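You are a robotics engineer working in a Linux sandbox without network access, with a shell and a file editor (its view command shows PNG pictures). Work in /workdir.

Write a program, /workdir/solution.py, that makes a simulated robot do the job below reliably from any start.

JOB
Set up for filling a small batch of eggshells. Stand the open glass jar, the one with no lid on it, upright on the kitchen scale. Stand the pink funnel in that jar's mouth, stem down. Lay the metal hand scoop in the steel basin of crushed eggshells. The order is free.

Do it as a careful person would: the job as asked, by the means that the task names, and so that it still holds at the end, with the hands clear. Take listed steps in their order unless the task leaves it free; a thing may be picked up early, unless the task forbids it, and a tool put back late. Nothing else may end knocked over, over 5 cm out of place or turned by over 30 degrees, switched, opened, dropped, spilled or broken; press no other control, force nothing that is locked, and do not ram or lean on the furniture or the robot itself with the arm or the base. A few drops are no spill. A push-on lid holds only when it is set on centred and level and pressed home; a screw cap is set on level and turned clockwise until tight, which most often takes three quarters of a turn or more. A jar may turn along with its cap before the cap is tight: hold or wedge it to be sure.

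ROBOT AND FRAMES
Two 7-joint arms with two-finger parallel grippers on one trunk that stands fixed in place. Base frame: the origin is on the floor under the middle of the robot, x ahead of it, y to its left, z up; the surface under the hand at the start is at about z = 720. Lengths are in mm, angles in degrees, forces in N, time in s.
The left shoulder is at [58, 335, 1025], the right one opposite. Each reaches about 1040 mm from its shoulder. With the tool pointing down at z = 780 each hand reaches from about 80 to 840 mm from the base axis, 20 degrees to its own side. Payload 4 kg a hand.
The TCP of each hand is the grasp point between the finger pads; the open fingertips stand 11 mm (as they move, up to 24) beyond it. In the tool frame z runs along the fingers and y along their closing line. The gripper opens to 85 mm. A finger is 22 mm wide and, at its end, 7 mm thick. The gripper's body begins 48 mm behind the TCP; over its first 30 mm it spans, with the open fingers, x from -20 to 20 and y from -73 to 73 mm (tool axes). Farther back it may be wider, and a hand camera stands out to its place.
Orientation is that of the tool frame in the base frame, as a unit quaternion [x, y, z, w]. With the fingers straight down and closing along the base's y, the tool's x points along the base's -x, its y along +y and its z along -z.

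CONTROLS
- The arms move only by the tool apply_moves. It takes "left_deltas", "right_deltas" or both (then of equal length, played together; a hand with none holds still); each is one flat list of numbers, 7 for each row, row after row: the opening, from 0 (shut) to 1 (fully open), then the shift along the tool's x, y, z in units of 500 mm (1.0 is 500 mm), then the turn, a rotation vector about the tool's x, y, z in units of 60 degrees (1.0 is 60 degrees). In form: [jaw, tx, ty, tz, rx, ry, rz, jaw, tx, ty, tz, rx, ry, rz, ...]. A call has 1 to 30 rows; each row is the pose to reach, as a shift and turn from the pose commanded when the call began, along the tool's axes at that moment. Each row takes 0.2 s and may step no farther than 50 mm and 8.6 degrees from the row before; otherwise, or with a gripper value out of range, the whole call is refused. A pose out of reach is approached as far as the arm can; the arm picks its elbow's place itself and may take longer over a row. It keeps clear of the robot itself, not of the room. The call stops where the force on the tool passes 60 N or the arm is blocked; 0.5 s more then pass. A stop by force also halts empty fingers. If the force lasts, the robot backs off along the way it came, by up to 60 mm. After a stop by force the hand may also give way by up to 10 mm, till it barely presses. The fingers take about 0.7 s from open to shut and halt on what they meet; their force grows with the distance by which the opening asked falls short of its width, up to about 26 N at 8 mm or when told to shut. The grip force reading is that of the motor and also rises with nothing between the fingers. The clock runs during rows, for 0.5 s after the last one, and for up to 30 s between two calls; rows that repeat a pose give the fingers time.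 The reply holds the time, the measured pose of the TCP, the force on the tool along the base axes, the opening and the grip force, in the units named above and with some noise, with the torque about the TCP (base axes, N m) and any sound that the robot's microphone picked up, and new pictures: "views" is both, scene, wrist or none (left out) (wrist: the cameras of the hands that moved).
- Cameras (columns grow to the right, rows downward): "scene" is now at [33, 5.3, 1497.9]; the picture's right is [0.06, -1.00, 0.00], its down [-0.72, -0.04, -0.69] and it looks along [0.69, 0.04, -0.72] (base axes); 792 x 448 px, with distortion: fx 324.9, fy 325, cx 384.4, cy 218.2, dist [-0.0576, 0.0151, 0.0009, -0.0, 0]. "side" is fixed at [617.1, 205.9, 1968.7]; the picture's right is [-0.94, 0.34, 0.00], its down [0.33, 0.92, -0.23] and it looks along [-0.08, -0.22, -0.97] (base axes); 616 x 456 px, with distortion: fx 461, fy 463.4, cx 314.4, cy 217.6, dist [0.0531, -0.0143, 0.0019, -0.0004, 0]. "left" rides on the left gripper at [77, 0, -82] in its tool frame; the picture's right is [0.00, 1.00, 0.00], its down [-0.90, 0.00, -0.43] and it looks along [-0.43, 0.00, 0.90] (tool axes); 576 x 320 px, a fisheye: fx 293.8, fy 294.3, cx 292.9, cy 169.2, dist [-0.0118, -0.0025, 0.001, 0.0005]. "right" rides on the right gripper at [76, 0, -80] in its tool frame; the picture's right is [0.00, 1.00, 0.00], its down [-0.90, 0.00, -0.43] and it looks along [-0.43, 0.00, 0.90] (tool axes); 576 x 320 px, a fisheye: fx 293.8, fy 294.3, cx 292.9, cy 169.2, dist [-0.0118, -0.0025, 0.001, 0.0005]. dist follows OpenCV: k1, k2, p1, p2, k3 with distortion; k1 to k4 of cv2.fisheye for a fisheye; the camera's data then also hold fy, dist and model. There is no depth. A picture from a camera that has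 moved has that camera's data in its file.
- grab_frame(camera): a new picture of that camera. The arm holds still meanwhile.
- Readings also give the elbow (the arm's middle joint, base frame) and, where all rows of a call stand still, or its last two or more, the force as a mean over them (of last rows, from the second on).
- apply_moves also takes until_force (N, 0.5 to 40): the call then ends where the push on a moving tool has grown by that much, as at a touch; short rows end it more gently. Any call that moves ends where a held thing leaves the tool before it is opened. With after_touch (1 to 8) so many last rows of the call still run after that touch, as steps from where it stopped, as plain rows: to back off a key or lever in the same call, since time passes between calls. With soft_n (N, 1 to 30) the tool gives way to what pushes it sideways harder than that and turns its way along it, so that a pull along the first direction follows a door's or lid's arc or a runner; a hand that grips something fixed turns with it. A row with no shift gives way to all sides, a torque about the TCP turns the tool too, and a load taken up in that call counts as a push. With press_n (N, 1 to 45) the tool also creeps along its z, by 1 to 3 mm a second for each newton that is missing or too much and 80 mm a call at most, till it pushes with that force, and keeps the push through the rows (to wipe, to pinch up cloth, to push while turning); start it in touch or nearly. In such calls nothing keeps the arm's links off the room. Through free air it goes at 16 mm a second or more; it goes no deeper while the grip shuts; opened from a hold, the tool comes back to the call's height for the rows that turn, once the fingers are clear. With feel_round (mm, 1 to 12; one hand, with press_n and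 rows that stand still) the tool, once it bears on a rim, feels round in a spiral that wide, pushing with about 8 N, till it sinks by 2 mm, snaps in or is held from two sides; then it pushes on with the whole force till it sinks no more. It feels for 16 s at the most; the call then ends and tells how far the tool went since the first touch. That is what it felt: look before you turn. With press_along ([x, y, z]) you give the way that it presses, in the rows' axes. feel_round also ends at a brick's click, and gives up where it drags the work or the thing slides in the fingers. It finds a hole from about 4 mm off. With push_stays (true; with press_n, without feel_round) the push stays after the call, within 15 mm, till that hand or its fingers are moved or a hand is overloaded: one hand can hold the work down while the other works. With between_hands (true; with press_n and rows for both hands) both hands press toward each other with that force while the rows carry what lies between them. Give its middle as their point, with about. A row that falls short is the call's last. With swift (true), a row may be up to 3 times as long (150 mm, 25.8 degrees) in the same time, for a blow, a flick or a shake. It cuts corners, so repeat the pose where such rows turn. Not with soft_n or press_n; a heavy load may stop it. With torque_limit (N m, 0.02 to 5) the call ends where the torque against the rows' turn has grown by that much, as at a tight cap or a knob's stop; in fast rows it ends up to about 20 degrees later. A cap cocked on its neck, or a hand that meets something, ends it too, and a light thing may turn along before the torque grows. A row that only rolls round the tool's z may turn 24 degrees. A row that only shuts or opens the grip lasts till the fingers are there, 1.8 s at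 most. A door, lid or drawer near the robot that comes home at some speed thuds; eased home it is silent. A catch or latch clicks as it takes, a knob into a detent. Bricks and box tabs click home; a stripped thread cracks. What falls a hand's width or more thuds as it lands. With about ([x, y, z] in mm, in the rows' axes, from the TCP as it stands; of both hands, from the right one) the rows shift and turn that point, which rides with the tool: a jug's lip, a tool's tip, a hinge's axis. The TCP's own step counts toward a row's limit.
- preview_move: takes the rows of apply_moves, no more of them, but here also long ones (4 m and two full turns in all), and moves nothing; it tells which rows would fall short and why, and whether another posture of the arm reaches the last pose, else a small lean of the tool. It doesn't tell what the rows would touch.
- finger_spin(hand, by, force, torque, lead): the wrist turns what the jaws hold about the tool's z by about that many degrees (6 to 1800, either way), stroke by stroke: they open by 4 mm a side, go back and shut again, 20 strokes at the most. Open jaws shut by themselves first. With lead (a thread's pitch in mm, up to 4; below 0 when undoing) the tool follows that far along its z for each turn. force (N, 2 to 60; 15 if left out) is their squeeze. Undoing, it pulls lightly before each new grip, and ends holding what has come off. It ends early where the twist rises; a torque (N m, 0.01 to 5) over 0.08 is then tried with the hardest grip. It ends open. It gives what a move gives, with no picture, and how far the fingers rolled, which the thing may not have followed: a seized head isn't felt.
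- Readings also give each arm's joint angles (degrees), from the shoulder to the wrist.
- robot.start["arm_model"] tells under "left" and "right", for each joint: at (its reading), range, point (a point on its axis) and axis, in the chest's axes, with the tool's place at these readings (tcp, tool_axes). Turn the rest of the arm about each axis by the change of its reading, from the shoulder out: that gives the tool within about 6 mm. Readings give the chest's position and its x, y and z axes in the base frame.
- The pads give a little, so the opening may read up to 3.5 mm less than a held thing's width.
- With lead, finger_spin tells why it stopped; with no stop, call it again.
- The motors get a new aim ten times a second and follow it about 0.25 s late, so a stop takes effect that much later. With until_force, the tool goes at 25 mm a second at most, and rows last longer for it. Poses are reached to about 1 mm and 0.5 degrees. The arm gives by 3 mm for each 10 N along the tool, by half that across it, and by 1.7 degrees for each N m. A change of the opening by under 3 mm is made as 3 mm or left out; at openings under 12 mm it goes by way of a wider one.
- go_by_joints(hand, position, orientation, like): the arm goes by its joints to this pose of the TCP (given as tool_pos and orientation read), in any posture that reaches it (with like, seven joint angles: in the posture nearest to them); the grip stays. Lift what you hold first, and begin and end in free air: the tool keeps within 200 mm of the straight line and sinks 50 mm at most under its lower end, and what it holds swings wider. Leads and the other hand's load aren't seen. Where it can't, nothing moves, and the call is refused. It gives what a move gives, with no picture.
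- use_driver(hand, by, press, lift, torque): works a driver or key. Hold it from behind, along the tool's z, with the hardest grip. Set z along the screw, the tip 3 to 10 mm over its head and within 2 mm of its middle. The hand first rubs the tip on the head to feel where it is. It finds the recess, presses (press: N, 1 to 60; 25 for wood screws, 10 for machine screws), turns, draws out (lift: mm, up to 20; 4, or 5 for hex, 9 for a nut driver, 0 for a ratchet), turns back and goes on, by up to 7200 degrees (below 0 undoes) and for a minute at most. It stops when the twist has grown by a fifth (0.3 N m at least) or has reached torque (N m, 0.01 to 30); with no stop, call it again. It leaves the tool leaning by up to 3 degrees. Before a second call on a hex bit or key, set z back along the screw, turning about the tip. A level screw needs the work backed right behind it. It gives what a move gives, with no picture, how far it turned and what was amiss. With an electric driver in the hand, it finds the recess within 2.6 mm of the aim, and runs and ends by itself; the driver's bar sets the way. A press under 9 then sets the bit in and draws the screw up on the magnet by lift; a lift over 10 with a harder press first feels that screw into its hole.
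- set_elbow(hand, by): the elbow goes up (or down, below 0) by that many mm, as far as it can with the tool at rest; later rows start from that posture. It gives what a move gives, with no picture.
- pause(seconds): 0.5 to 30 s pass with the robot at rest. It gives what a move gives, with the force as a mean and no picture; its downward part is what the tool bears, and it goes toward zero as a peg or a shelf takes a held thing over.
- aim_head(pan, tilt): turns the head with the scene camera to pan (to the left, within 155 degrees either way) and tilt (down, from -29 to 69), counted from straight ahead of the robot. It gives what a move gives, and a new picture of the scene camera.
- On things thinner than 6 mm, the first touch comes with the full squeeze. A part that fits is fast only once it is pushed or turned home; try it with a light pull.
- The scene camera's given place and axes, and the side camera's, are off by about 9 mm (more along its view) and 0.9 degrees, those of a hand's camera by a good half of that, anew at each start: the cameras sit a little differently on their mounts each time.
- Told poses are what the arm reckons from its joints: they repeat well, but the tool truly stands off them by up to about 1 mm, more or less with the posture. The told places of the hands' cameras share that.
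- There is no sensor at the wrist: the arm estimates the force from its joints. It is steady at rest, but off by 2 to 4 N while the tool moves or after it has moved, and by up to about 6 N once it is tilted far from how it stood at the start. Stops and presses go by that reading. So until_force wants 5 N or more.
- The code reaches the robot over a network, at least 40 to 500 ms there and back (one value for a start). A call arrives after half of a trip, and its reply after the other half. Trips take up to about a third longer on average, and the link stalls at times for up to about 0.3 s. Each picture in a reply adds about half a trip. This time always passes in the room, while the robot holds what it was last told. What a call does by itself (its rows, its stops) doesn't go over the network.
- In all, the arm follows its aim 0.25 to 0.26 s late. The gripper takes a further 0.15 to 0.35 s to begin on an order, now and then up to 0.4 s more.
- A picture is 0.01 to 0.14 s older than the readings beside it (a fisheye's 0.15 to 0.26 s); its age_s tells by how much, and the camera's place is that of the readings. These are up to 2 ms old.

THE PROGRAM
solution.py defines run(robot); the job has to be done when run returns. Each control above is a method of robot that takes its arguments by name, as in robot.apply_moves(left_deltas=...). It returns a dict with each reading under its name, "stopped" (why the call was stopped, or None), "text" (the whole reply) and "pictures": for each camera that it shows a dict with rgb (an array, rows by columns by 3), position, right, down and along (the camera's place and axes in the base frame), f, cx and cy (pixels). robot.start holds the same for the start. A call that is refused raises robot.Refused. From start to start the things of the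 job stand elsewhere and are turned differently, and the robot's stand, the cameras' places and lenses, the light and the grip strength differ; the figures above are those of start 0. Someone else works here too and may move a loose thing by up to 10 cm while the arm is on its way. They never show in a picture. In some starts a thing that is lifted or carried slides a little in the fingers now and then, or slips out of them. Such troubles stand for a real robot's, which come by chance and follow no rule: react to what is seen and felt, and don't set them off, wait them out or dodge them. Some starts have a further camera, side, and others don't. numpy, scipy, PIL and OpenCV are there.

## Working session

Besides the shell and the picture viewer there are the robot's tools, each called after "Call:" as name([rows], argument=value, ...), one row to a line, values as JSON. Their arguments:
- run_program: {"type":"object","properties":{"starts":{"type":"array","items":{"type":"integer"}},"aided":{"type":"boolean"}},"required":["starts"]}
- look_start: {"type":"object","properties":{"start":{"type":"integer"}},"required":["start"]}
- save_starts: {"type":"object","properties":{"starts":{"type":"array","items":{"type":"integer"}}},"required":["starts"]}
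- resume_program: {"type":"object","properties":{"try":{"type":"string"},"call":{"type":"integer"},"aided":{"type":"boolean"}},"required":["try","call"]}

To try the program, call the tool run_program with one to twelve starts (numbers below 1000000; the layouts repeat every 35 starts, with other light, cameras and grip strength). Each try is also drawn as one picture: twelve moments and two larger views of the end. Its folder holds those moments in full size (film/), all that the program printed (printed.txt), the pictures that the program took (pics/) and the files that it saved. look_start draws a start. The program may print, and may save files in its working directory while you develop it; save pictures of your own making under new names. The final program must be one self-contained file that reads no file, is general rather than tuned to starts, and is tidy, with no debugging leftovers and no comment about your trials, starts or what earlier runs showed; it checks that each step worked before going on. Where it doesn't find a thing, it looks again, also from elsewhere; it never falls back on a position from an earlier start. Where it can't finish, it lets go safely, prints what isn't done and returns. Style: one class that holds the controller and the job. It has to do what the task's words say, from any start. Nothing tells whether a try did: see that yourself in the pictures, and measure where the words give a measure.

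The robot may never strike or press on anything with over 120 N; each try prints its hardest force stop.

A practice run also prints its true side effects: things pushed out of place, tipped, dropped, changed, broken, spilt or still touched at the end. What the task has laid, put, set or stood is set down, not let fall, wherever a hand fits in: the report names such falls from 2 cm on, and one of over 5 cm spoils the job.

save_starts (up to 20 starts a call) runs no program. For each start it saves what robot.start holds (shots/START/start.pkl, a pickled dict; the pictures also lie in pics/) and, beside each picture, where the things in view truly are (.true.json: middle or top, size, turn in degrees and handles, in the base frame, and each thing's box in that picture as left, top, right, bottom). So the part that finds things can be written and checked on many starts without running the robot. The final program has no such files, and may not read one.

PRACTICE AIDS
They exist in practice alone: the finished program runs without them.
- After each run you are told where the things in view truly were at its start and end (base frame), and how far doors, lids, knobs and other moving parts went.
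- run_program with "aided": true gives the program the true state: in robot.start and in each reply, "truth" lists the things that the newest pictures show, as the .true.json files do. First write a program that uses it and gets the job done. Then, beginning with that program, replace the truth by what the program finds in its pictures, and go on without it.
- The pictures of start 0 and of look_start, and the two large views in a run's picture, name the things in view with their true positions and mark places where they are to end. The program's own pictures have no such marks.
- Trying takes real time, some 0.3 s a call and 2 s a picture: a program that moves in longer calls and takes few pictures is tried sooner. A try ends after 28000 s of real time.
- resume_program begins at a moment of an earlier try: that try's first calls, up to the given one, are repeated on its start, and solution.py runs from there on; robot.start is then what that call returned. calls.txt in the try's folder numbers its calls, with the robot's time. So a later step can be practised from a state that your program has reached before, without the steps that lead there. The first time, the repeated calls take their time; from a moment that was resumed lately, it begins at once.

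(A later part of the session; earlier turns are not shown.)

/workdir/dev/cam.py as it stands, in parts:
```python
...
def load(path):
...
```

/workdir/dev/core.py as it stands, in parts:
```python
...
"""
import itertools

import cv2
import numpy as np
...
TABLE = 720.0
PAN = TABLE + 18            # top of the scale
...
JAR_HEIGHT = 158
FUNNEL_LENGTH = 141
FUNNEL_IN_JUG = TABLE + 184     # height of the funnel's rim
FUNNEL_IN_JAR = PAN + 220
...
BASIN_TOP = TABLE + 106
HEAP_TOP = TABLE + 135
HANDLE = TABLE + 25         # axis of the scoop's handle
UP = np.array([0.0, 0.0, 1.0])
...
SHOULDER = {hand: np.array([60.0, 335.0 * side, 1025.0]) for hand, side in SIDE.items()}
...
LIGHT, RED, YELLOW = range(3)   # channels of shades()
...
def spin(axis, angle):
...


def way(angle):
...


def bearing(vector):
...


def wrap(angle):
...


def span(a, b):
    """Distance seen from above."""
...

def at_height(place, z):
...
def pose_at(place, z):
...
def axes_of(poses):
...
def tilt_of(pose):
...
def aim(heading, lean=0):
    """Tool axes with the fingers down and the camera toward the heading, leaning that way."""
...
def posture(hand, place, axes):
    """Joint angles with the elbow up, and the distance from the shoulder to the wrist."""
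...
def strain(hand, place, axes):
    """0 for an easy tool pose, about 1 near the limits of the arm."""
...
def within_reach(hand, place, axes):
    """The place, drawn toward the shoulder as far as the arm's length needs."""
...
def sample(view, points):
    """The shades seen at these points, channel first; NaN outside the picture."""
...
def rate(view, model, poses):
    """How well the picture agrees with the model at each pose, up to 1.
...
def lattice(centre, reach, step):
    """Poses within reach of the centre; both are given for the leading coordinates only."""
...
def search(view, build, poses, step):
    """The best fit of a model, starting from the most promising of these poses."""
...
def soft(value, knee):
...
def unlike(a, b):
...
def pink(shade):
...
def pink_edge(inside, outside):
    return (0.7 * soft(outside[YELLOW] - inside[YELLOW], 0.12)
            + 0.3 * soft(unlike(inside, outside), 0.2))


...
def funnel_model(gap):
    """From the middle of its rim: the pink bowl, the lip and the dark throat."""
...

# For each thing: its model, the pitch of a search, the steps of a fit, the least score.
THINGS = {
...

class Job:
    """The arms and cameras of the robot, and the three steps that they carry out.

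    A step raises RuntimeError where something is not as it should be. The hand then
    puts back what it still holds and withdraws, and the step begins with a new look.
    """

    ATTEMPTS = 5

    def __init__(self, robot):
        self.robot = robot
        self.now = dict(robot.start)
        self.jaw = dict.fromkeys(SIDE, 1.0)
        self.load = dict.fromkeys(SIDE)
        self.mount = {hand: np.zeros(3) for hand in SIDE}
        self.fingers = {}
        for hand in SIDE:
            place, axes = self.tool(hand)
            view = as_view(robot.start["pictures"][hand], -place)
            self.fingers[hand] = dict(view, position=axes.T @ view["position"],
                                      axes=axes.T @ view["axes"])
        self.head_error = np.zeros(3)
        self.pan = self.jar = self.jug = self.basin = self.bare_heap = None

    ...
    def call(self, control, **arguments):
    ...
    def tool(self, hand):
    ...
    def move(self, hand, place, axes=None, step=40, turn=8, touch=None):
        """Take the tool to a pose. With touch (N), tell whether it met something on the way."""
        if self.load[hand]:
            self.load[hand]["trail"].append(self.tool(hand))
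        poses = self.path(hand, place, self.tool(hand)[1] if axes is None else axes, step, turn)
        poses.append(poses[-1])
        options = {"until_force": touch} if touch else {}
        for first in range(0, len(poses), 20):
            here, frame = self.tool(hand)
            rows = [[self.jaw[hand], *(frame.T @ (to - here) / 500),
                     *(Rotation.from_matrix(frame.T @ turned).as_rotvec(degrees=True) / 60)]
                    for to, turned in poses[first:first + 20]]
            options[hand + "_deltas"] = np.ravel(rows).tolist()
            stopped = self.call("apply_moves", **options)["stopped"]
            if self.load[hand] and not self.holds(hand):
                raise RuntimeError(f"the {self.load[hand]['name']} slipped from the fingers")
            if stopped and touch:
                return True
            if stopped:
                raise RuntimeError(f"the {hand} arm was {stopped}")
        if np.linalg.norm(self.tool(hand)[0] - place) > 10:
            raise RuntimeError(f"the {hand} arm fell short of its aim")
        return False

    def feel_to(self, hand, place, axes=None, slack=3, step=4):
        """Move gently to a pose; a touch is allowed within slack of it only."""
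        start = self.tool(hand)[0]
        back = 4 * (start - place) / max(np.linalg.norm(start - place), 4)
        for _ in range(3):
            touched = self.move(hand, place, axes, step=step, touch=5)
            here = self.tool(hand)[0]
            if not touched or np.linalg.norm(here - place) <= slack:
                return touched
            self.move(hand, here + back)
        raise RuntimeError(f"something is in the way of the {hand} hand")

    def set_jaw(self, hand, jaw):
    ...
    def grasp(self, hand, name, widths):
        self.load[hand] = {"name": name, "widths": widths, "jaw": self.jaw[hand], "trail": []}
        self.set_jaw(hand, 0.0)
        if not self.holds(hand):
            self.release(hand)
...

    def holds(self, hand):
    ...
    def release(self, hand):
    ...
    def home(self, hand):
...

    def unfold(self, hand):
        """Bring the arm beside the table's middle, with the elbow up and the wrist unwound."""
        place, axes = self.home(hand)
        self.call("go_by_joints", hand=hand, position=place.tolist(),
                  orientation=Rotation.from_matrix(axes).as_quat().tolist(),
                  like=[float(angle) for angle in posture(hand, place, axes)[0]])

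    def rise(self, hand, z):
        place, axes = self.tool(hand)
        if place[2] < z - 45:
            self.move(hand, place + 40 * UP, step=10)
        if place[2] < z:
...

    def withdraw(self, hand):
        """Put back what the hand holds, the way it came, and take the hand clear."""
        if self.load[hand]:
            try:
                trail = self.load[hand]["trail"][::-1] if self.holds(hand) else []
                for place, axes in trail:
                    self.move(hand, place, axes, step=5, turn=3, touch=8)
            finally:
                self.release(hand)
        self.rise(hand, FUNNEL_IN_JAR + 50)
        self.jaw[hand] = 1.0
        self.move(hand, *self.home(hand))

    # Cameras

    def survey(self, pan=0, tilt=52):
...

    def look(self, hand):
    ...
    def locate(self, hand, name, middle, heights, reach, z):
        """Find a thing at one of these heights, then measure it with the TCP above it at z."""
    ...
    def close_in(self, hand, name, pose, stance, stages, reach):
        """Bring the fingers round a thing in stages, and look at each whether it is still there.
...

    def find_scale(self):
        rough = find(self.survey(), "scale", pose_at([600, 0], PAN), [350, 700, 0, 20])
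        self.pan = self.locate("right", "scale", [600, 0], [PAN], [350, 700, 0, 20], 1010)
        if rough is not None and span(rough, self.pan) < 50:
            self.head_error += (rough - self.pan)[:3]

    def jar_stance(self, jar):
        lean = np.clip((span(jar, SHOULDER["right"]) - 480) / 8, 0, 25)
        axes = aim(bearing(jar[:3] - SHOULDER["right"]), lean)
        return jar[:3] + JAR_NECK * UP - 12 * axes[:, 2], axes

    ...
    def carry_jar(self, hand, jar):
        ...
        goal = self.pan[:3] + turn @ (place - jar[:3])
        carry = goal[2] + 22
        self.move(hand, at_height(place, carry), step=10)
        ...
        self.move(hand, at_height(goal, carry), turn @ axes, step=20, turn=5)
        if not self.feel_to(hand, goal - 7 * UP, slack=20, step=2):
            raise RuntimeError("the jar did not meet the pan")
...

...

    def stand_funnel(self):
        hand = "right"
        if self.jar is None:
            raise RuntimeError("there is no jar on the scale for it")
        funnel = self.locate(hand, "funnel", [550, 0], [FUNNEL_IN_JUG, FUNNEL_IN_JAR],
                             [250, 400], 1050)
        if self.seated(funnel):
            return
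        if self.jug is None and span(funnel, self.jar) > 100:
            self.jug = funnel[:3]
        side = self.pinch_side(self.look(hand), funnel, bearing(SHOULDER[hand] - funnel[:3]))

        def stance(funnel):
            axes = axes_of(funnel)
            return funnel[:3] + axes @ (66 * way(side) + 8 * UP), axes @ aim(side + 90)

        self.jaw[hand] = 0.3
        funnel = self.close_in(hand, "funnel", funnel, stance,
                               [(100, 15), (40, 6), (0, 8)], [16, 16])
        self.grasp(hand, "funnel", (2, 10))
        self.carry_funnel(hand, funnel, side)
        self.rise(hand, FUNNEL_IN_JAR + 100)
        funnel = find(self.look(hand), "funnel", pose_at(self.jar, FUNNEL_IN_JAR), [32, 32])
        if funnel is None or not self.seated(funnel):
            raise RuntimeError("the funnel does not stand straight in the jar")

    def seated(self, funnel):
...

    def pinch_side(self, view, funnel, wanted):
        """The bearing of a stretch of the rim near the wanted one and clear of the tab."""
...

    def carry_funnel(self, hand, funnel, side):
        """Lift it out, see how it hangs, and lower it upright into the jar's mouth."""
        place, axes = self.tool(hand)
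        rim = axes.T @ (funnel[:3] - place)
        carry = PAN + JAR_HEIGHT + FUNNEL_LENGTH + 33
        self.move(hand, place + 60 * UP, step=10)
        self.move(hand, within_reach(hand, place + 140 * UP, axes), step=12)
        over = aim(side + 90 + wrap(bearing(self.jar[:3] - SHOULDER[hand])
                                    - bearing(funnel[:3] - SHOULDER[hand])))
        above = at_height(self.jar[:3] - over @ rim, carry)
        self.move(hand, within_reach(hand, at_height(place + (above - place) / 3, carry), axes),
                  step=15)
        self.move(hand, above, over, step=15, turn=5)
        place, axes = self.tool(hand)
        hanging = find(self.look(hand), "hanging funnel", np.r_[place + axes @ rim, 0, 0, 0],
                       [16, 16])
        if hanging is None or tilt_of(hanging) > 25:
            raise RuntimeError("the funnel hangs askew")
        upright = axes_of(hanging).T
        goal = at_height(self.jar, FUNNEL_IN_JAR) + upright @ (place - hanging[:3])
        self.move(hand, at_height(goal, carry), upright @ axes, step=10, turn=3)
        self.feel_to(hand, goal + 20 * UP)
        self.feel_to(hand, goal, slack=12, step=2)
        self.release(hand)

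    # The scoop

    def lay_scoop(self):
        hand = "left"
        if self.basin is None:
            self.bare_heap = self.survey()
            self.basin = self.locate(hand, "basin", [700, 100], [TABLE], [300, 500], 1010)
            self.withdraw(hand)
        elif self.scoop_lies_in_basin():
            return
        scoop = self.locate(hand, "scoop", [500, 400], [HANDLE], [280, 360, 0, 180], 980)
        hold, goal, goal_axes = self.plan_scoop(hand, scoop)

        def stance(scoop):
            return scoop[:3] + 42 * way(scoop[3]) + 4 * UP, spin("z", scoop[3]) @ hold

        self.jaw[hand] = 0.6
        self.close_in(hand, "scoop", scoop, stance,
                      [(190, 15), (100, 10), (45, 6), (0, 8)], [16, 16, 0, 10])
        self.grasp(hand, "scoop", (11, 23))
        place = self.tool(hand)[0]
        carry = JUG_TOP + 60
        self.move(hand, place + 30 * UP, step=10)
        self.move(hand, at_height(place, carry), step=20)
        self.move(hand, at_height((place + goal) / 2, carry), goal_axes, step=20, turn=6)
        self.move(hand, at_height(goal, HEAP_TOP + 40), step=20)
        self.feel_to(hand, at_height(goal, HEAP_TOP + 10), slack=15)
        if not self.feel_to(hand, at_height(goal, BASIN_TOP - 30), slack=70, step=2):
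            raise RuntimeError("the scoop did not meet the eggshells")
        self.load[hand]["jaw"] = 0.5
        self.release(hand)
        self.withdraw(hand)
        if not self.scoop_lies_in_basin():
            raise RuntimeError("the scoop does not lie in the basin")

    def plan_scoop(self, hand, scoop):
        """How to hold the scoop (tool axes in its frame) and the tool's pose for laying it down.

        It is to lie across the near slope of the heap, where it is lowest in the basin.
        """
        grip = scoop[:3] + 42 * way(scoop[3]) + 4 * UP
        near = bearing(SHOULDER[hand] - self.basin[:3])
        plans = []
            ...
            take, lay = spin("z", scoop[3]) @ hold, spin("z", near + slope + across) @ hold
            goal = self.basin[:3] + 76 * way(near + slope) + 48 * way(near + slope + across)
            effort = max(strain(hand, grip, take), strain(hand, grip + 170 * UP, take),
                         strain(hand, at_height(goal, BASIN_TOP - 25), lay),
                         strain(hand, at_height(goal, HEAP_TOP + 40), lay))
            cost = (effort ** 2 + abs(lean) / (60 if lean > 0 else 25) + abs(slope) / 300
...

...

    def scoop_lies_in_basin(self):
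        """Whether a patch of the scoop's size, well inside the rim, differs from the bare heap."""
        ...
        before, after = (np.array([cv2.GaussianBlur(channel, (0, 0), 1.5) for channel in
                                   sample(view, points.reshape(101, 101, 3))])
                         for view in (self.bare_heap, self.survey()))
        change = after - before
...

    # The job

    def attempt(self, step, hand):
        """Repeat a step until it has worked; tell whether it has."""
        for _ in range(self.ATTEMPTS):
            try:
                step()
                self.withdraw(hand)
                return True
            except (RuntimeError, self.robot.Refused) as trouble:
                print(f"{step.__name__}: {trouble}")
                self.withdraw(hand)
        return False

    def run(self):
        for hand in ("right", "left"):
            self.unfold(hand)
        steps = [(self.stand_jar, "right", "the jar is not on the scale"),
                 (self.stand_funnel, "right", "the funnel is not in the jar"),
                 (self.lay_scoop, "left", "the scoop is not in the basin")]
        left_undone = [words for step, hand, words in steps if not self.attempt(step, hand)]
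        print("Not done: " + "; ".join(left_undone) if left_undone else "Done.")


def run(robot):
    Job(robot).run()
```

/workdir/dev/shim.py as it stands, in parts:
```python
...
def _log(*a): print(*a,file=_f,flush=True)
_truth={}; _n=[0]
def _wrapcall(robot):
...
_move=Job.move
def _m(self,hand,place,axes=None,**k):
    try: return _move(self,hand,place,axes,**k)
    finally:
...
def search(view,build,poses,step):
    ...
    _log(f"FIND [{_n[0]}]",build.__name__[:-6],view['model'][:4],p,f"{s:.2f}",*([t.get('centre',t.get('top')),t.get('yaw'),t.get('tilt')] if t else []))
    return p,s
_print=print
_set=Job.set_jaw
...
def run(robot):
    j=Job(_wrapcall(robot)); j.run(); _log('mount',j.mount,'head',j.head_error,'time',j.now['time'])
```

```bash
cd /workdir/dev && cp core.py core_v1.py && python - <<'EOF'
s=open('core.py').read()
def rep(a,b,n=1):
    global s
    assert s.count(a)==n,(a,s.count(a))
    s=s.replace(a,b)
def between(a,b,new):
    global s
    i=s.index(a); j=s.index(b,i); s=s[:i]+new+s[j:]
rep('''    return (0.7 * soft(outside[YELLOW] - inside[YELLOW], 0.12)
            + 0.3 * soft(unlike(inside, outside), 0.2))
''','''    return pink(inside) * (0.5 * (1 - pink(outside))
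                           + 0.35 * soft(outside[YELLOW] - inside[YELLOW], 0.12)
                           + 0.15 * soft(unlike(inside, outside), 0.2))
''')
between('# For each thing: its model','class Job','''# For each thing: its model, the pitch of a search and the least score.
THINGS = {
    "scale": (scale_model, [10, 10, 0, 10], 0.45),
    "jar": (jar_model, [5, 5], 0.3),
    "funnel": (funnel_model, [8, 8, 0, 0, 6, 6], 0.42),
    "basin": (basin_model, [10, 10], 0.4),
    "scoop": (scoop_model, [8, 8, 0, 10, 0, 10], 0.36),
}


def find(view, name, centres, reach):
    """The pose of the thing within reach of one of the centres, or None if it is not there."""
    build, pitch, least = THINGS[name]
    poses = np.concatenate([lattice(centre, reach, pitch) for centre in np.atleast_2d(centres)])
    pose, score = search(view, build, poses,
                         [step / 2 if far else 0 for far, step in zip(reach, pitch)])
    return pose if score >= least else None


''')
rep("self.pan = self.jar = self.jug = self.basin = self.bare_heap = None","self.pan = self.jar = self.funnel = self.jug = self.basin = self.bare_heap = None")
rep('''        if self.load[hand]:
            self.load[hand]["trail"].append(self.tool(hand))
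        poses = self.path''','''        poses = self.path''')
rep('''    def feel_to(self''','''    def carry(self, hand, place, axes=None, step=20, turn=5):
        """A move through free air with a load, remembered so that it can be undone."""
        axes = self.tool(hand)[1] if axes is None else axes
        self.move(hand, within_reach(hand, place, axes), axes, step, turn)
        self.load[hand]["trail"].append(self.tool(hand))

    def feel_to(self''')
rep('''        self.load[hand] = {"name": name, "widths": widths, "jaw": self.jaw[hand], "trail": []}
''','''        self.load[hand] = {"name": name, "widths": widths, "jaw": self.jaw[hand],
                           "trail": [self.tool(hand)]}
''')
between('    def unfold','    def rise','''    def unfold(self, hand):
        """Bring the arm beside the table's middle, with the elbow up and the wrist unwound."""
        place, axes = self.home(hand)
        try:
            self.call("go_by_joints", hand=hand, position=place.tolist(),
                      orientation=Rotation.from_matrix(axes).as_quat().tolist(),
                      like=[float(angle) for angle in posture(hand, place, axes)[0]])
        except self.robot.Refused:
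            self.withdraw(hand)

''')
between('    def withdraw','    # Cameras','''    def withdraw(self, hand):
        """Put back what the hand holds, the way it came, and take the hand clear."""
        if self.load[hand]:
            with suppress(RuntimeError):
                for place, axes in self.load[hand]["trail"][::-1] if self.holds(hand) else []:
                    self.feel_to(hand, place, axes, slack=15)
            self.release(hand)
        with suppress(RuntimeError):
            self.rise(hand, FUNNEL_IN_JAR + 50)
            self.jaw[hand] = 1.0
            self.move(hand, *self.home(hand))

''')
rep("import itertools\n","import itertools\nfrom contextlib import suppress\n")
between('    def find_scale','    def jar_stance','''    def find_scale(self):
        """Measure the pan; that also tells how far off the head camera sees things."""
        self.pan = self.locate("right", "scale", [600, 0], [PAN], [350, 700, 0, 20], 1010)
        self.withdraw("right")
        rough = find(self.survey(), "scale", self.pan, [40, 40])
        if rough is not None:
            self.head_error += (rough - self.pan)[:3]

''')
between('        carry = goal[2] + 22','        if not self.feel_to(hand, goal - 7','''        height = goal[2] + 22
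        self.carry(hand, at_height(place, height), step=10)
        if place[0] > goal[0] + 20:
            self.carry(hand, np.array([goal[0], place[1], height]))
        self.carry(hand, at_height(goal, height), turn @ axes)
''')
between('    def stand_funnel','    def pinch_side','''    def stand_funnel(self):
        hand = "right"
        self.funnel = None
        funnel = self.locate(hand, "funnel", [550, 0], [FUNNEL_IN_JUG, FUNNEL_IN_JAR],
                             [250, 400], 1050)
        if self.jug is None and span(funnel, self.jar) > 100:
            self.jug = funnel[:3]
        side = self.pinch_side(self.look(hand), funnel, bearing(SHOULDER[hand] - funnel[:3]))

        def stance(funnel):
            axes = axes_of(funnel)
            return funnel[:3] + axes @ (66 * way(side) + 8 * UP), axes @ aim(side + 90)

        self.jaw[hand] = 0.3
        funnel = self.close_in(hand, "funnel", funnel, stance,
                               [(100, 30), (40, 7), (0, 9)], [16, 16, 0, 0, 18, 18])
        self.grasp(hand, "funnel", (1.5, 10))
        self.carry_funnel(hand, funnel, side)
        self.rise(hand, FUNNEL_IN_JAR + 100)
        funnel = find(self.look(hand), "funnel", pose_at(self.jar, FUNNEL_IN_JAR),
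                      [16, 16, 0, 0, 18, 18])
        if funnel is None or span(funnel, self.jar) > 15 or tilt_of(funnel) > 11:
            raise RuntimeError("the funnel does not stand straight in the jar")
        self.funnel = pose_at(funnel, FUNNEL_IN_JAR)

''')
between('    def carry_funnel','    # The scoop','''    def carry_funnel(self, hand, funnel, side):
        """Lift it out, see how it hangs, and lower it upright into the jar's mouth."""
        place, axes = funnel[:3] + 66 * way(side), aim(side + 90)
        height = PAN + JAR_HEIGHT + FUNNEL_LENGTH + 33
        self.carry(hand, place + 50 * UP, axes, step=10, turn=3)
        self.carry(hand, place + 145 * UP, step=12)
        side += wrap(bearing(self.jar[:3] - SHOULDER[hand]) - bearing(funnel[:3] - SHOULDER[hand]))
        above = at_height(self.jar[:3] + 66 * way(side), height)
        self.carry(hand, at_height(place + (above - place) / 3, height), step=15)
        self.carry(hand, above, aim(side + 90), step=15)
        if find(self.survey(), "jar", self.jar, [10, 10]) is None:
            raise RuntimeError("the jar is no longer where it was")
        place, axes = self.tool(hand)
        hanging = self.hanging_funnel(hand, side)
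        upright = axes_of(hanging).T
        goal = at_height(self.jar, FUNNEL_IN_JAR) + upright @ (place - hanging[:3])
        self.carry(hand, at_height(goal, height), upright @ axes, step=10, turn=3)
        self.feel_to(hand, goal + 20 * UP)
        self.feel_to(hand, goal, slack=12, step=2)
        self.release(hand)

    def hanging_funnel(self, hand, side):
        """The pose of the funnel in the fingers, where it can slide down and swing."""
        poses = lattice(pose_at(self.tool(hand)[0], self.tool(hand)[0][2] - 14),
                        [0, 0, 9, 0, 36, 36], [0, 0, 3, 0, 2, 2])
        poses[:, :3] -= axes_of(poses) @ (65 * way(side))
        scores = rate(self.look(hand), funnel_model(3), poses)
        if scores.max() < 0.35:
            raise RuntimeError("the funnel hangs askew")
        return poses[scores.argmax()]

''')
between('    def lay_scoop','    def plan_scoop','''    def lay_scoop(self):
        hand = "left"
        if self.basin is None:
            self.bare_heap = self.survey()
            self.basin = self.locate(hand, "basin", [700, 100], [TABLE], [300, 500], 1010)
            self.withdraw(hand)
        scoop = self.locate(hand, "scoop", [500, 400], [HANDLE], [280, 360, 0, 180], 980)
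        hold, goal, goal_axes = self.plan_scoop(hand, scoop)

        def stance(scoop):
            return scoop[:3] + 47 * way(scoop[3]) + 4 * UP, spin("z", scoop[3]) @ hold

        self.jaw[hand] = 0.6
        scoop = self.close_in(hand, "scoop", scoop, stance,
                              [(190, 15), (100, 10), (45, 6)], [16, 16, 0, 10, 0, 10])
        place, axes = stance(scoop)
        self.feel_to(hand, place, axes)
        # With the fingers' edges against the back of its bowl, the scoop cannot droop.
        self.set_jaw(hand, 0.33)
        self.feel_to(hand, place - 17 * way(scoop[3]), slack=17, step=2)
        self.grasp(hand, "scoop", (11, 23))
        self.load[hand]["jaw"] = 0.5
        self.carry_scoop(hand, goal, goal_axes)

    def carry_scoop(self, hand, goal, axes):
        """Turn it clear of the jug, and lower it till it rests on the eggshells."""
        place = self.tool(hand)[0]
        height = BASIN_TOP + 120
        beside = self.basin[:3] + 260 * way(bearing(SHOULDER[hand] - self.basin[:3]) - 30)
        self.carry(hand, place + 30 * UP, step=10)
        self.carry(hand, at_height(place, height))
        self.carry(hand, at_height(beside, height))
        self.carry(hand, at_height(beside, height), axes, turn=6)
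        self.carry(hand, at_height(goal, height))
        self.carry(hand, at_height(goal, HEAP_TOP + 50), step=10)
        if not self.feel_to(hand, at_height(goal, BASIN_TOP - 30), slack=90, step=2.5):
            raise RuntimeError("the scoop did not meet the eggshells")
        self.release(hand)

''')
rep("grip = scoop[:3] + 42 * way(scoop[3]) + 4 * UP","grip = scoop[:3] + 40 * way(scoop[3]) + 4 * UP")
rep("+ 48 * way(near + slope + across)","+ 40 * way(near + slope + across)")
rep("strain(hand, at_height(goal, HEAP_TOP + 40), lay))","strain(hand, at_height(goal, HEAP_TOP + 50), lay))")
rep("def scoop_lies_in_basin(self):","def scoop_lies_in_basin(self, view):")
rep('''                                   sample(view, points.reshape(101, 101, 3))])
                         for view in (self.bare_heap, self.survey()))''','''                                   sample(each, points.reshape(101, 101, 3))])
                         for each in (self.bare_heap, view))''')
between('    # The job\n','def run(robot)','''    # The job

    def left_to_do(self):
        """The things that one look over the table does not show in their places."""
        view = self.survey()

        def stands(name, pose, reach):
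            return pose is not None and find(view, name, pose, [reach, reach]) is not None

        funnel = stands("funnel", self.funnel, 16)
        done = {"jar": funnel or stands("jar", self.jar, 10), "funnel": funnel,
                "scoop": self.basin is not None and self.scoop_lies_in_basin(view)}
        return [name for name in done if not done[name]]

    def run(self):
        steps = {"jar": (self.stand_jar, "right", "the jar is not on the scale"),
                 "funnel": (self.stand_funnel, "right", "the funnel is not in the jar"),
                 "scoop": (self.lay_scoop, "left", "the scoop is not in the basin")}
        attempts = dict.fromkeys(steps, self.ATTEMPTS)
        for hand in ("right", "left"):
            self.unfold(hand)
        while True:
            left = self.left_to_do()
            ready = [name for name in left
                     if attempts[name] and not (name == "funnel" and "jar" in left)]
            if not ready:
                break
            step, hand, _ = steps[ready[0]]
            attempts[ready[0]] -= 1
            try:
                step()
            except (RuntimeError, self.robot.Refused) as trouble:
                print(f"Trouble: {trouble}.")
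            self.withdraw(hand)
        print("Not done: " + "; ".join(steps[name][2] for name in left) + "." if left else "Done.")


''')
rep("ATTEMPTS = 5","ATTEMPTS = 6")
open('core.py','w').write(s)

s=open('shim.py').read()
rep("    return p,s\n","""    _views.append((_n[0],build.__name__,{k:v for k,v in view.items() if k!='shades'},p,s,dict(_truth)))
    return p,s
""")
rep("_truth={};","_views=[]; _truth={};")
rep("def run(robot):","""_hang=Job.hanging_funnel
def _h(self,hand,side):
    p=_hang(self,hand,side); t=_truth.get('funnel',{}); _log('HANG',p,'mid',p[:3]-70.5*axes_of(p)[:,2],*([np.array(t['centre'])-11.5*way(t['yaw']),t['tilt']] if t else [])); return p
Job.hanging_funnel=_h
_ltd=Job.left_to_do
def _l(self):
    r=_ltd(self); _log('LEFT',r); return r
Job.left_to_do=_l
def print(*a): _print(*a); _log('PRINT',*a)
def run(robot):""")
rep("j.run(); ","j.run(); _pk.dump(_views,open('views.pkl','wb')); ")
open('shim.py','w').write(s)
EOF
cat core.py shim.py > ../solution.py; python -c "import ast;ast.parse(open('../solution.py').read())"; df -h /workdir | tail -1
```

```text
/dev/vda        252G  2.3G   79G   3% /
```

Call:
run_program(starts=[1,7,19,24,29,15], aided=true)

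```text
start 1: the program crashed; ended at 18 s after 3 calls; force stops 0; side effects: none; picture: runs/011_start1/film.png
truly, at the start (base frame, mm): strained jar middle [652.0, -264.0, 799.0], turned 105.0 degrees; kitchen scale pan top [598.0, -100.0, 738.0], turned -90.0 degrees; funnel middle [510.0, 108.0, 834.0], turned -90.0 degrees; hand scoop middle [363.0, 206.0, 741.0], turned -78.0 degrees; steel basin middle [800.0, 200.0, 773.0], turned -90.0 degrees; measuring jug middle [525.0, 120.0, 792.0], turned 0.0 degrees
truly, at the end (base frame, mm): strained jar middle [652.0, -264.0, 799.0], turned 105.0 degrees; kitchen scale pan top [598.0, -100.0, 738.0], turned -90.0 degrees; funnel middle [510.0, 108.0, 834.0], turned -90.0 degrees; hand scoop middle [363.0, 206.0, 741.0], turned -78.0 degrees; steel basin middle [800.0, 200.0, 773.0], turned -90.0 degrees; lid middle [420.0, -460.0, 727.0], turned -90.0 degrees
Traceback (most recent call last):
  File "solution.py", line 869, in run
    j=Job(_wrapcall(robot)); j.run(); _pk.dump(_views,open('views.pkl','wb')); _log('mount',j.mount,'head',j.head_error,'time',j.now['time'])
                             ~~~~~^^
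  File "solution.py", line 805, in run
    left = self.left_to_do()
  File "solution.py", line 865, in _l
    r=_ltd(self); _log('LEFT',r); return r
                  ~~~~^^^^^^^^^^
  File "solution.py", line 827, in _log
    def _log(*a): print(*a,file=_f,flush=True)
                  ~~~~~^^^^^^^^^^^^^^^^^^^^^^^
TypeError: print() got an unexpected keyword argument 'file'

start 7: the program crashed; ended at 17 s after 3 calls; force stops 0; side effects: none; picture: runs/011_start7/film.png
truly, at the start (base frame, mm): strained jar middle [549.0, -522.0, 799.0], turned -153.0 degrees; kitchen scale pan top [548.0, -150.0, 738.0], turned -90.0 degrees; funnel middle [460.0, 58.0, 834.0], turned -90.0 degrees; hand scoop middle [359.0, 325.0, 741.0], turned 123.0 degrees; steel basin middle [750.0, 150.0, 773.0], turned -90.0 degrees; measuring jug middle [475.0, 70.0, 792.0], turned 0.0 degrees; kitchen scale tare button middle [444.0, -205.0, 739.0], slid to -0.0 (shut 0.0, open 2.0); kitchen scale middle [530.0, -150.0, 729.0], turned -90.0 degrees; blue canister cap middle [758.0, -74.0, 907.0], turned -87.0 degrees
truly, at the end (base frame, mm): strained jar middle [549.0, -522.0, 799.0], turned -153.0 degrees; kitchen scale pan top [548.0, -150.0, 738.0], turned -90.0 degrees; funnel middle [460.0, 58.0, 834.0], turned -90.0 degrees; hand scoop middle [359.0, 325.0, 741.0], turned 123.0 degrees; steel basin middle [750.0, 150.0, 773.0], turned -90.0 degrees; lid middle [370.0, -510.0, 727.0], turned -90.0 degrees
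truly, parts that move: kitchen scale tare button slides from 0 (shut) to 2 (open) mm: -0 at the start, -0 to -0 on the way, -0 at the end
Traceback (most recent call last):
  File "solution.py", line 869, in run
    j=Job(_wrapcall(robot)); j.run(); _pk.dump(_views,open('views.pkl','wb')); _log('mount',j.mount,'head',j.head_error,'time',j.now['time'])
                             ~~~~~^^
  File "solution.py", line 805, in run
    left = self.left_to_do()
  File "solution.py", line 865, in _l
    r=_ltd(self); _log('LEFT',r); return r
                  ~~~~^^^^^^^^^^
  File "solution.py", line 827, in _log
    def _log(*a): print(*a,file=_f,flush=True)
                  ~~~~~^^^^^^^^^^^^^^^^^^^^^^^
TypeError: print() got an unexpected keyword argument 'file'

start 19: the program crashed; ended at 18 s after 3 calls; force stops 0; side effects: none; picture: runs/011_start19/film.png
truly, at the start (base frame, mm): strained jar middle [658.0, -371.0, 799.0], turned -16.0 degrees; kitchen scale pan top [548.0, -100.0, 738.0], turned -90.0 degrees; funnel middle [460.0, 108.0, 834.0], turned -90.0 degrees; hand scoop middle [339.0, 332.0, 741.0], turned -146.0 degrees; steel basin middle [750.0, 200.0, 773.0], turned -90.0 degrees; measuring jug middle [475.0, 120.0, 792.0], turned 0.0 degrees; kitchen scale tare button middle [444.0, -155.0, 739.0], slid to -0.0 (shut 0.0, open 2.0); blue canister cap middle [758.0, -24.0, 907.0], turned -87.0 degrees; kitchen scale middle [530.0, -100.0, 729.0], turned -90.0 degrees
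truly, at the end (base frame, mm): strained jar middle [658.0, -371.0, 799.0], turned -16.0 degrees; kitchen scale pan top [548.0, -100.0, 738.0], turned -90.0 degrees; funnel middle [460.0, 108.0, 834.0], turned -90.0 degrees; hand scoop middle [339.0, 332.0, 741.0], turned -146.0 degrees; steel basin middle [750.0, 200.0, 773.0], turned -90.0 degrees; lid middle [370.0, -460.0, 727.0], turned -90.0 degrees
truly, parts that move: kitchen scale tare button slides from 0 (shut) to 2 (open) mm: -0 at the start, -0 to -0 on the way, -0 at the end
Traceback (most recent call last):
  File "solution.py", line 869, in run
    j=Job(_wrapcall(robot)); j.run(); _pk.dump(_views,open('views.pkl','wb')); _log('mount',j.mount,'head',j.head_error,'time',j.now['time'])
                             ~~~~~^^
  File "solution.py", line 805, in run
    left = self.left_to_do()
  File "solution.py", line 865, in _l
    r=_ltd(self); _log('LEFT',r); return r
                  ~~~~^^^^^^^^^^
  File "solution.py", line 827, in _log
    def _log(*a): print(*a,file=_f,flush=True)
                  ~~~~~^^^^^^^^^^^^^^^^^^^^^^^
TypeError: print() got an unexpected keyword argument 'file'

start 24: the program crashed; ended at 18 s after 3 calls; force stops 0; side effects: none; picture: runs/011_start24/film.png
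truly, at the start (base frame, mm): strained jar middle [709.0, -256.0, 799.0], turned 142.0 degrees; kitchen scale pan top [548.0, -50.0, 738.0], turned -90.0 degrees; funnel middle [460.0, 158.0, 834.0], turned -90.0 degrees; hand scoop middle [370.0, 476.0, 741.0], turned 13.0 degrees; steel basin middle [750.0, 250.0, 773.0], turned -90.0 degrees; kitchen scale tare button middle [444.0, -105.0, 739.0], slid to -0.0 (shut 0.0, open 2.0); measuring jug middle [475.0, 170.0, 792.0], turned 0.0 degrees; kitchen scale middle [530.0, -50.0, 729.0], turned -90.0 degrees; blue canister cap middle [758.0, 26.0, 907.0], turned -87.0 degrees; plastic canister middle [762.0, -50.0, 819.0], turned -87.0 degrees
truly, at the end (base frame, mm): strained jar middle [709.0, -256.0, 799.0], turned 142.0 degrees; kitchen scale pan top [548.0, -50.0, 738.0], turned -90.0 degrees; funnel middle [460.0, 158.0, 834.0], turned -90.0 degrees; hand scoop middle [370.0, 476.0, 741.0], turned 13.0 degrees; steel basin middle [750.0, 250.0, 773.0], turned -90.0 degrees; lid middle [370.0, -410.0, 727.0], turned -90.0 degrees; measuring jug middle [475.0, 170.0, 792.0], turned 0.0 degrees
truly, parts that move: kitchen scale tare button slides from 0 (shut) to 2 (open) mm: -0 at the start, -0 to -0 on the way, -0 at the end
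Traceback (most recent call last):
  File "solution.py", line 869, in run
    j=Job(_wrapcall(robot)); j.run(); _pk.dump(_views,open('views.pkl','wb')); _log('mount',j.mount,'head',j.head_error,'time',j.now['time'])
                             ~~~~~^^
  File "solution.py", line 805, in run
    left = self.left_to_do()
  File "solution.py", line 865, in _l
    r=_ltd(self); _log('LEFT',r); return r
                  ~~~~^^^^^^^^^^
  File "solution.py", line 827, in _log
    def _log(*a): print(*a,file=_f,flush=True)
                  ~~~~~^^^^^^^^^^^^^^^^^^^^^^^
TypeError: print() got an unexpected keyword argument 'file'

start 29: the program crashed; ended at 17 s after 3 calls; force stops 0; side effects: none; picture: runs/011_start29/film.png
truly, at the start (base frame, mm): strained jar middle [335.0, -194.0, 799.0], turned -164.0 degrees; kitchen scale pan top [548.0, -50.0, 738.0], turned -90.0 degrees; funnel middle [460.0, 158.0, 834.0], turned -90.0 degrees; hand scoop middle [352.0, 552.0, 741.0], turned -174.0 degrees; steel basin middle [750.0, 250.0, 773.0], turned -90.0 degrees; kitchen scale tare button middle [444.0, -105.0, 739.0], slid to -0.0 (shut 0.0, open 2.0); blue canister cap middle [758.0, 26.0, 907.0], turned -87.0 degrees; kitchen scale middle [530.0, -50.0, 729.0], turned -90.0 degrees; measuring jug middle [475.0, 170.0, 792.0], turned 0.0 degrees; plastic canister middle [762.0, -50.0, 819.0], turned -87.0 degrees
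truly, at the end (base frame, mm): strained jar middle [335.0, -194.0, 799.0], turned -164.0 degrees; kitchen scale pan top [548.0, -50.0, 738.0], turned -90.0 degrees; funnel middle [460.0, 158.0, 834.0], turned -90.0 degrees; hand scoop middle [352.0, 552.0, 741.0], turned -174.0 degrees; steel basin middle [750.0, 250.0, 773.0], turned -90.0 degrees; lid middle [370.0, -410.0, 727.0], turned -90.0 degrees; measuring jug middle [475.0, 170.0, 792.0], turned 0.0 degrees
truly, parts that move: kitchen scale tare button slides from 0 (shut) to 2 (open) mm: -0 at the start, -0 to -0 on the way, -0 at the end
Traceback (most recent call last):
  File "solution.py", line 869, in run
    j=Job(_wrapcall(robot)); j.run(); _pk.dump(_views,open('views.pkl','wb')); _log('mount',j.mount,'head',j.head_error,'time',j.now['time'])
                             ~~~~~^^
  File "solution.py", line 805, in run
    left = self.left_to_do()
  File "solution.py", line 865, in _l
    r=_ltd(self); _log('LEFT',r); return r
                  ~~~~^^^^^^^^^^
  File "solution.py", line 827, in _log
    def _log(*a): print(*a,file=_f,flush=True)
                  ~~~~~^^^^^^^^^^^^^^^^^^^^^^^
TypeError: print() got an unexpected keyword argument 'file'

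start 15: the program crashed; ended at 19 s after 3 calls; force stops 0; side effects: none; picture: runs/011_start15/film.png
truly, at the start (base frame, mm): strained jar middle [318.0, -202.0, 799.0], turned 109.0 degrees; kitchen scale pan top [548.0, -50.0, 738.0], turned -90.0 degrees; funnel middle [460.0, 158.0, 834.0], turned -90.0 degrees; hand scoop middle [369.0, 470.0, 741.0], turned -100.0 degrees; steel basin middle [750.0, 250.0, 773.0], turned -90.0 degrees; measuring jug middle [475.0, 170.0, 792.0], turned 0.0 degrees; kitchen scale tare button middle [444.0, -105.0, 739.0], slid to -0.0 (shut 0.0, open 2.0)
truly, at the end (base frame, mm): strained jar middle [318.0, -202.0, 799.0], turned 109.0 degrees; kitchen scale pan top [548.0, -50.0, 738.0], turned -90.0 degrees; funnel middle [460.0, 158.0, 834.0], turned -90.0 degrees; hand scoop middle [369.0, 470.0, 741.0], turned -100.0 degrees; steel basin middle [750.0, 250.0, 773.0], turned -90.0 degrees; lid middle [370.0, -410.0, 727.0], turned -90.0 degrees; measuring jug middle [475.0, 170.0, 792.0], turned 0.0 degrees
truly, parts that move: kitchen scale tare button slides from 0 (shut) to 2 (open) mm: -0 at the start, -0 to -0 on the way, -0 at the end
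Traceback (most recent call last):
  File "solution.py", line 869, in run
    j=Job(_wrapcall(robot)); j.run(); _pk.dump(_views,open('views.pkl','wb')); _log('mount',j.mount,'head',j.head_error,'time',j.now['time'])
                             ~~~~~^^
  File "solution.py", line 805, in run
    left = self.left_to_do()
  File "solution.py", line 865, in _l
    r=_ltd(self); _log('LEFT',r); return r
                  ~~~~^^^^^^^^^^
  File "solution.py", line 827, in _log
    def _log(*a): print(*a,file=_f,flush=True)
                  ~~~~~^^^^^^^^^^^^^^^^^^^^^^^
TypeError: print() got an unexpected keyword argument 'file'
```

```bash
cd /workdir/dev && sed -i 's/^def _log(\*a): print(/import builtins as _b\ndef _log(*a): _b.print(/; s/^_print=print/_print=_b.print/' shim.py && cat core.py shim.py > ../solution.py; python -m pyflakes ../solution.py 2>/dev/null | head; cat > show.sh <<'EOF'
#!/bin/bash
# show.sh RUN [pattern]
sed -e 's/J \[[^]]*\]//; s/stopped in row [0-9]* ([a-z]* hand): /STOP /; s/the force on the tool changed by as muc\?/touch/; s/  */ /g' /workdir/runs/$1/dbg.txt | grep -E "${2:-.}" | cut -c1-190
EOF
chmod +x show.sh
```

```text
(no output)
```

Call:
run_program(starts=[1], aided=true)

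```text
start 1: the program crashed; ended at 46 s after 20 calls; force stops 0; side effects: strained jar is still touched; picture: runs/012_start1/film.png
truly, at the start (base frame, mm): strained jar middle [652.0, -264.0, 799.0], turned 105.0 degrees; kitchen scale pan top [598.0, -100.0, 738.0], turned -90.0 degrees; funnel middle [510.0, 108.0, 834.0], turned -90.0 degrees; hand scoop middle [363.0, 206.0, 741.0], turned -78.0 degrees; steel basin middle [800.0, 200.0, 773.0], turned -90.0 degrees; measuring jug middle [525.0, 120.0, 792.0], turned 0.0 degrees
truly, at the end (base frame, mm): strained jar middle [652.0, -265.0, 799.0], turned 105.0 degrees; kitchen scale pan top [598.0, -100.0, 738.0], turned -90.0 degrees; funnel middle [510.0, 108.0, 834.0], turned -90.0 degrees; hand scoop middle [363.0, 206.0, 741.0], turned -78.0 degrees; steel basin middle [800.0, 200.0, 773.0], turned -90.0 degrees; kitchen scale middle [580.0, -100.0, 729.0], turned -90.0 degrees; plastic canister middle [812.0, -100.0, 819.0], turned -87.0 degrees; kitchen scale tare button middle [494.0, -155.0, 739.0], slid to -0.0 (shut 0.0, open 2.0); blue canister cap middle [808.0, -24.0, 907.0], turned -87.0 degrees; lid middle [420.0, -460.0, 727.0], turned -90.0 degrees; lid middle [965.0, -400.0, 884.0], turned -105.0 degrees; small batch jar middle [965.0, -400.0, 804.0], turned -105.0 degrees; wooden spoon middle [930.0, -510.0, 728.0], turned 7.0 degrees; measuring jug middle [525.0, 120.0, 792.0], turned 0.0 degrees
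truly, parts that move: kitchen scale tare button slides from 0 (shut) to 2 (open) mm: -0 at the start, -0 to -0 on the way, -0 at the end
Traceback (most recent call last):
  File "solution.py", line 870, in run
    j=Job(_wrapcall(robot)); j.run(); _pk.dump(_views,open('views.pkl','wb')); _log('mount',j.mount,'head',j.head_error,'time',j.now['time'])
                             ~~~~~^^
  File "solution.py", line 813, in run
    step()
    ~~~~^^
  File "solution.py", line 612, in stand_jar
    self.carry_jar(hand, jar)
    ~~~~~~~~~~~~~~^^^^^^^^^^^
  File "solution.py", line 625, in carry_jar
    self.carry(hand, at_height(place, height), step=10)
    ~~~~~~~~~~^^^^^^^^^^^^^^^^^^^^^^^^^^^^^^^^^^^^^^^^^
  File "solution.py", line 444, in carry
    self.move(hand, within_reach(hand, place, axes), axes, step, turn)
    ~~~~~~~~~^^^^^^^^^^^^^^^^^^^^^^^^^^^^^^^^^^^^^^^^^^^^^^^^^^^^^^^^^
TypeError: _m() takes from 3 to 4 positional arguments but 6 were given
```

```bash
cd /workdir/dev && sed -i 's/def _m(self,hand,place,axes=None,\*\*k):/def _m(self,hand,place,*a,**k):/; s/_move(self,hand,place,axes,\*\*k)/_move(self,hand,place,*a,**k)/' shim.py && cat core.py shim.py > ../solution.py
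```

```text
(no output)
```

Call:
run_program(starts=[1], aided=true)

```text
start 1: the program ran to its end; ended at 232 s after 103 calls; force stops 0; side effects: none; picture: runs/013_start1/film.png
truly, at the start (base frame, mm): strained jar middle [652.0, -264.0, 799.0], turned 105.0 degrees; kitchen scale pan top [598.0, -100.0, 738.0], turned -90.0 degrees; funnel middle [510.0, 108.0, 834.0], turned -90.0 degrees; hand scoop middle [363.0, 206.0, 741.0], turned -78.0 degrees; steel basin middle [800.0, 200.0, 773.0], turned -90.0 degrees; measuring jug middle [525.0, 120.0, 792.0], turned 0.0 degrees
truly, at the end (base frame, mm): strained jar middle [598.0, -98.0, 817.0], turned 123.0 degrees; kitchen scale pan top [598.0, -100.0, 738.0], turned -90.0 degrees; funnel middle [593.0, -110.0, 888.0], turned -113.0 degrees; hand scoop middle [728.0, 222.0, 841.0], turned 79.0 degrees; steel basin middle [800.0, 200.0, 773.0], turned -90.0 degrees; lid middle [420.0, -460.0, 727.0], turned -90.0 degrees
truly, parts that move: kitchen scale tare button slides from 0 (shut) to 2 (open) mm: -0 at the start, -0 to -0 on the way, -0 at the end
Trouble: the funnel is no longer where it was.
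Done.
```

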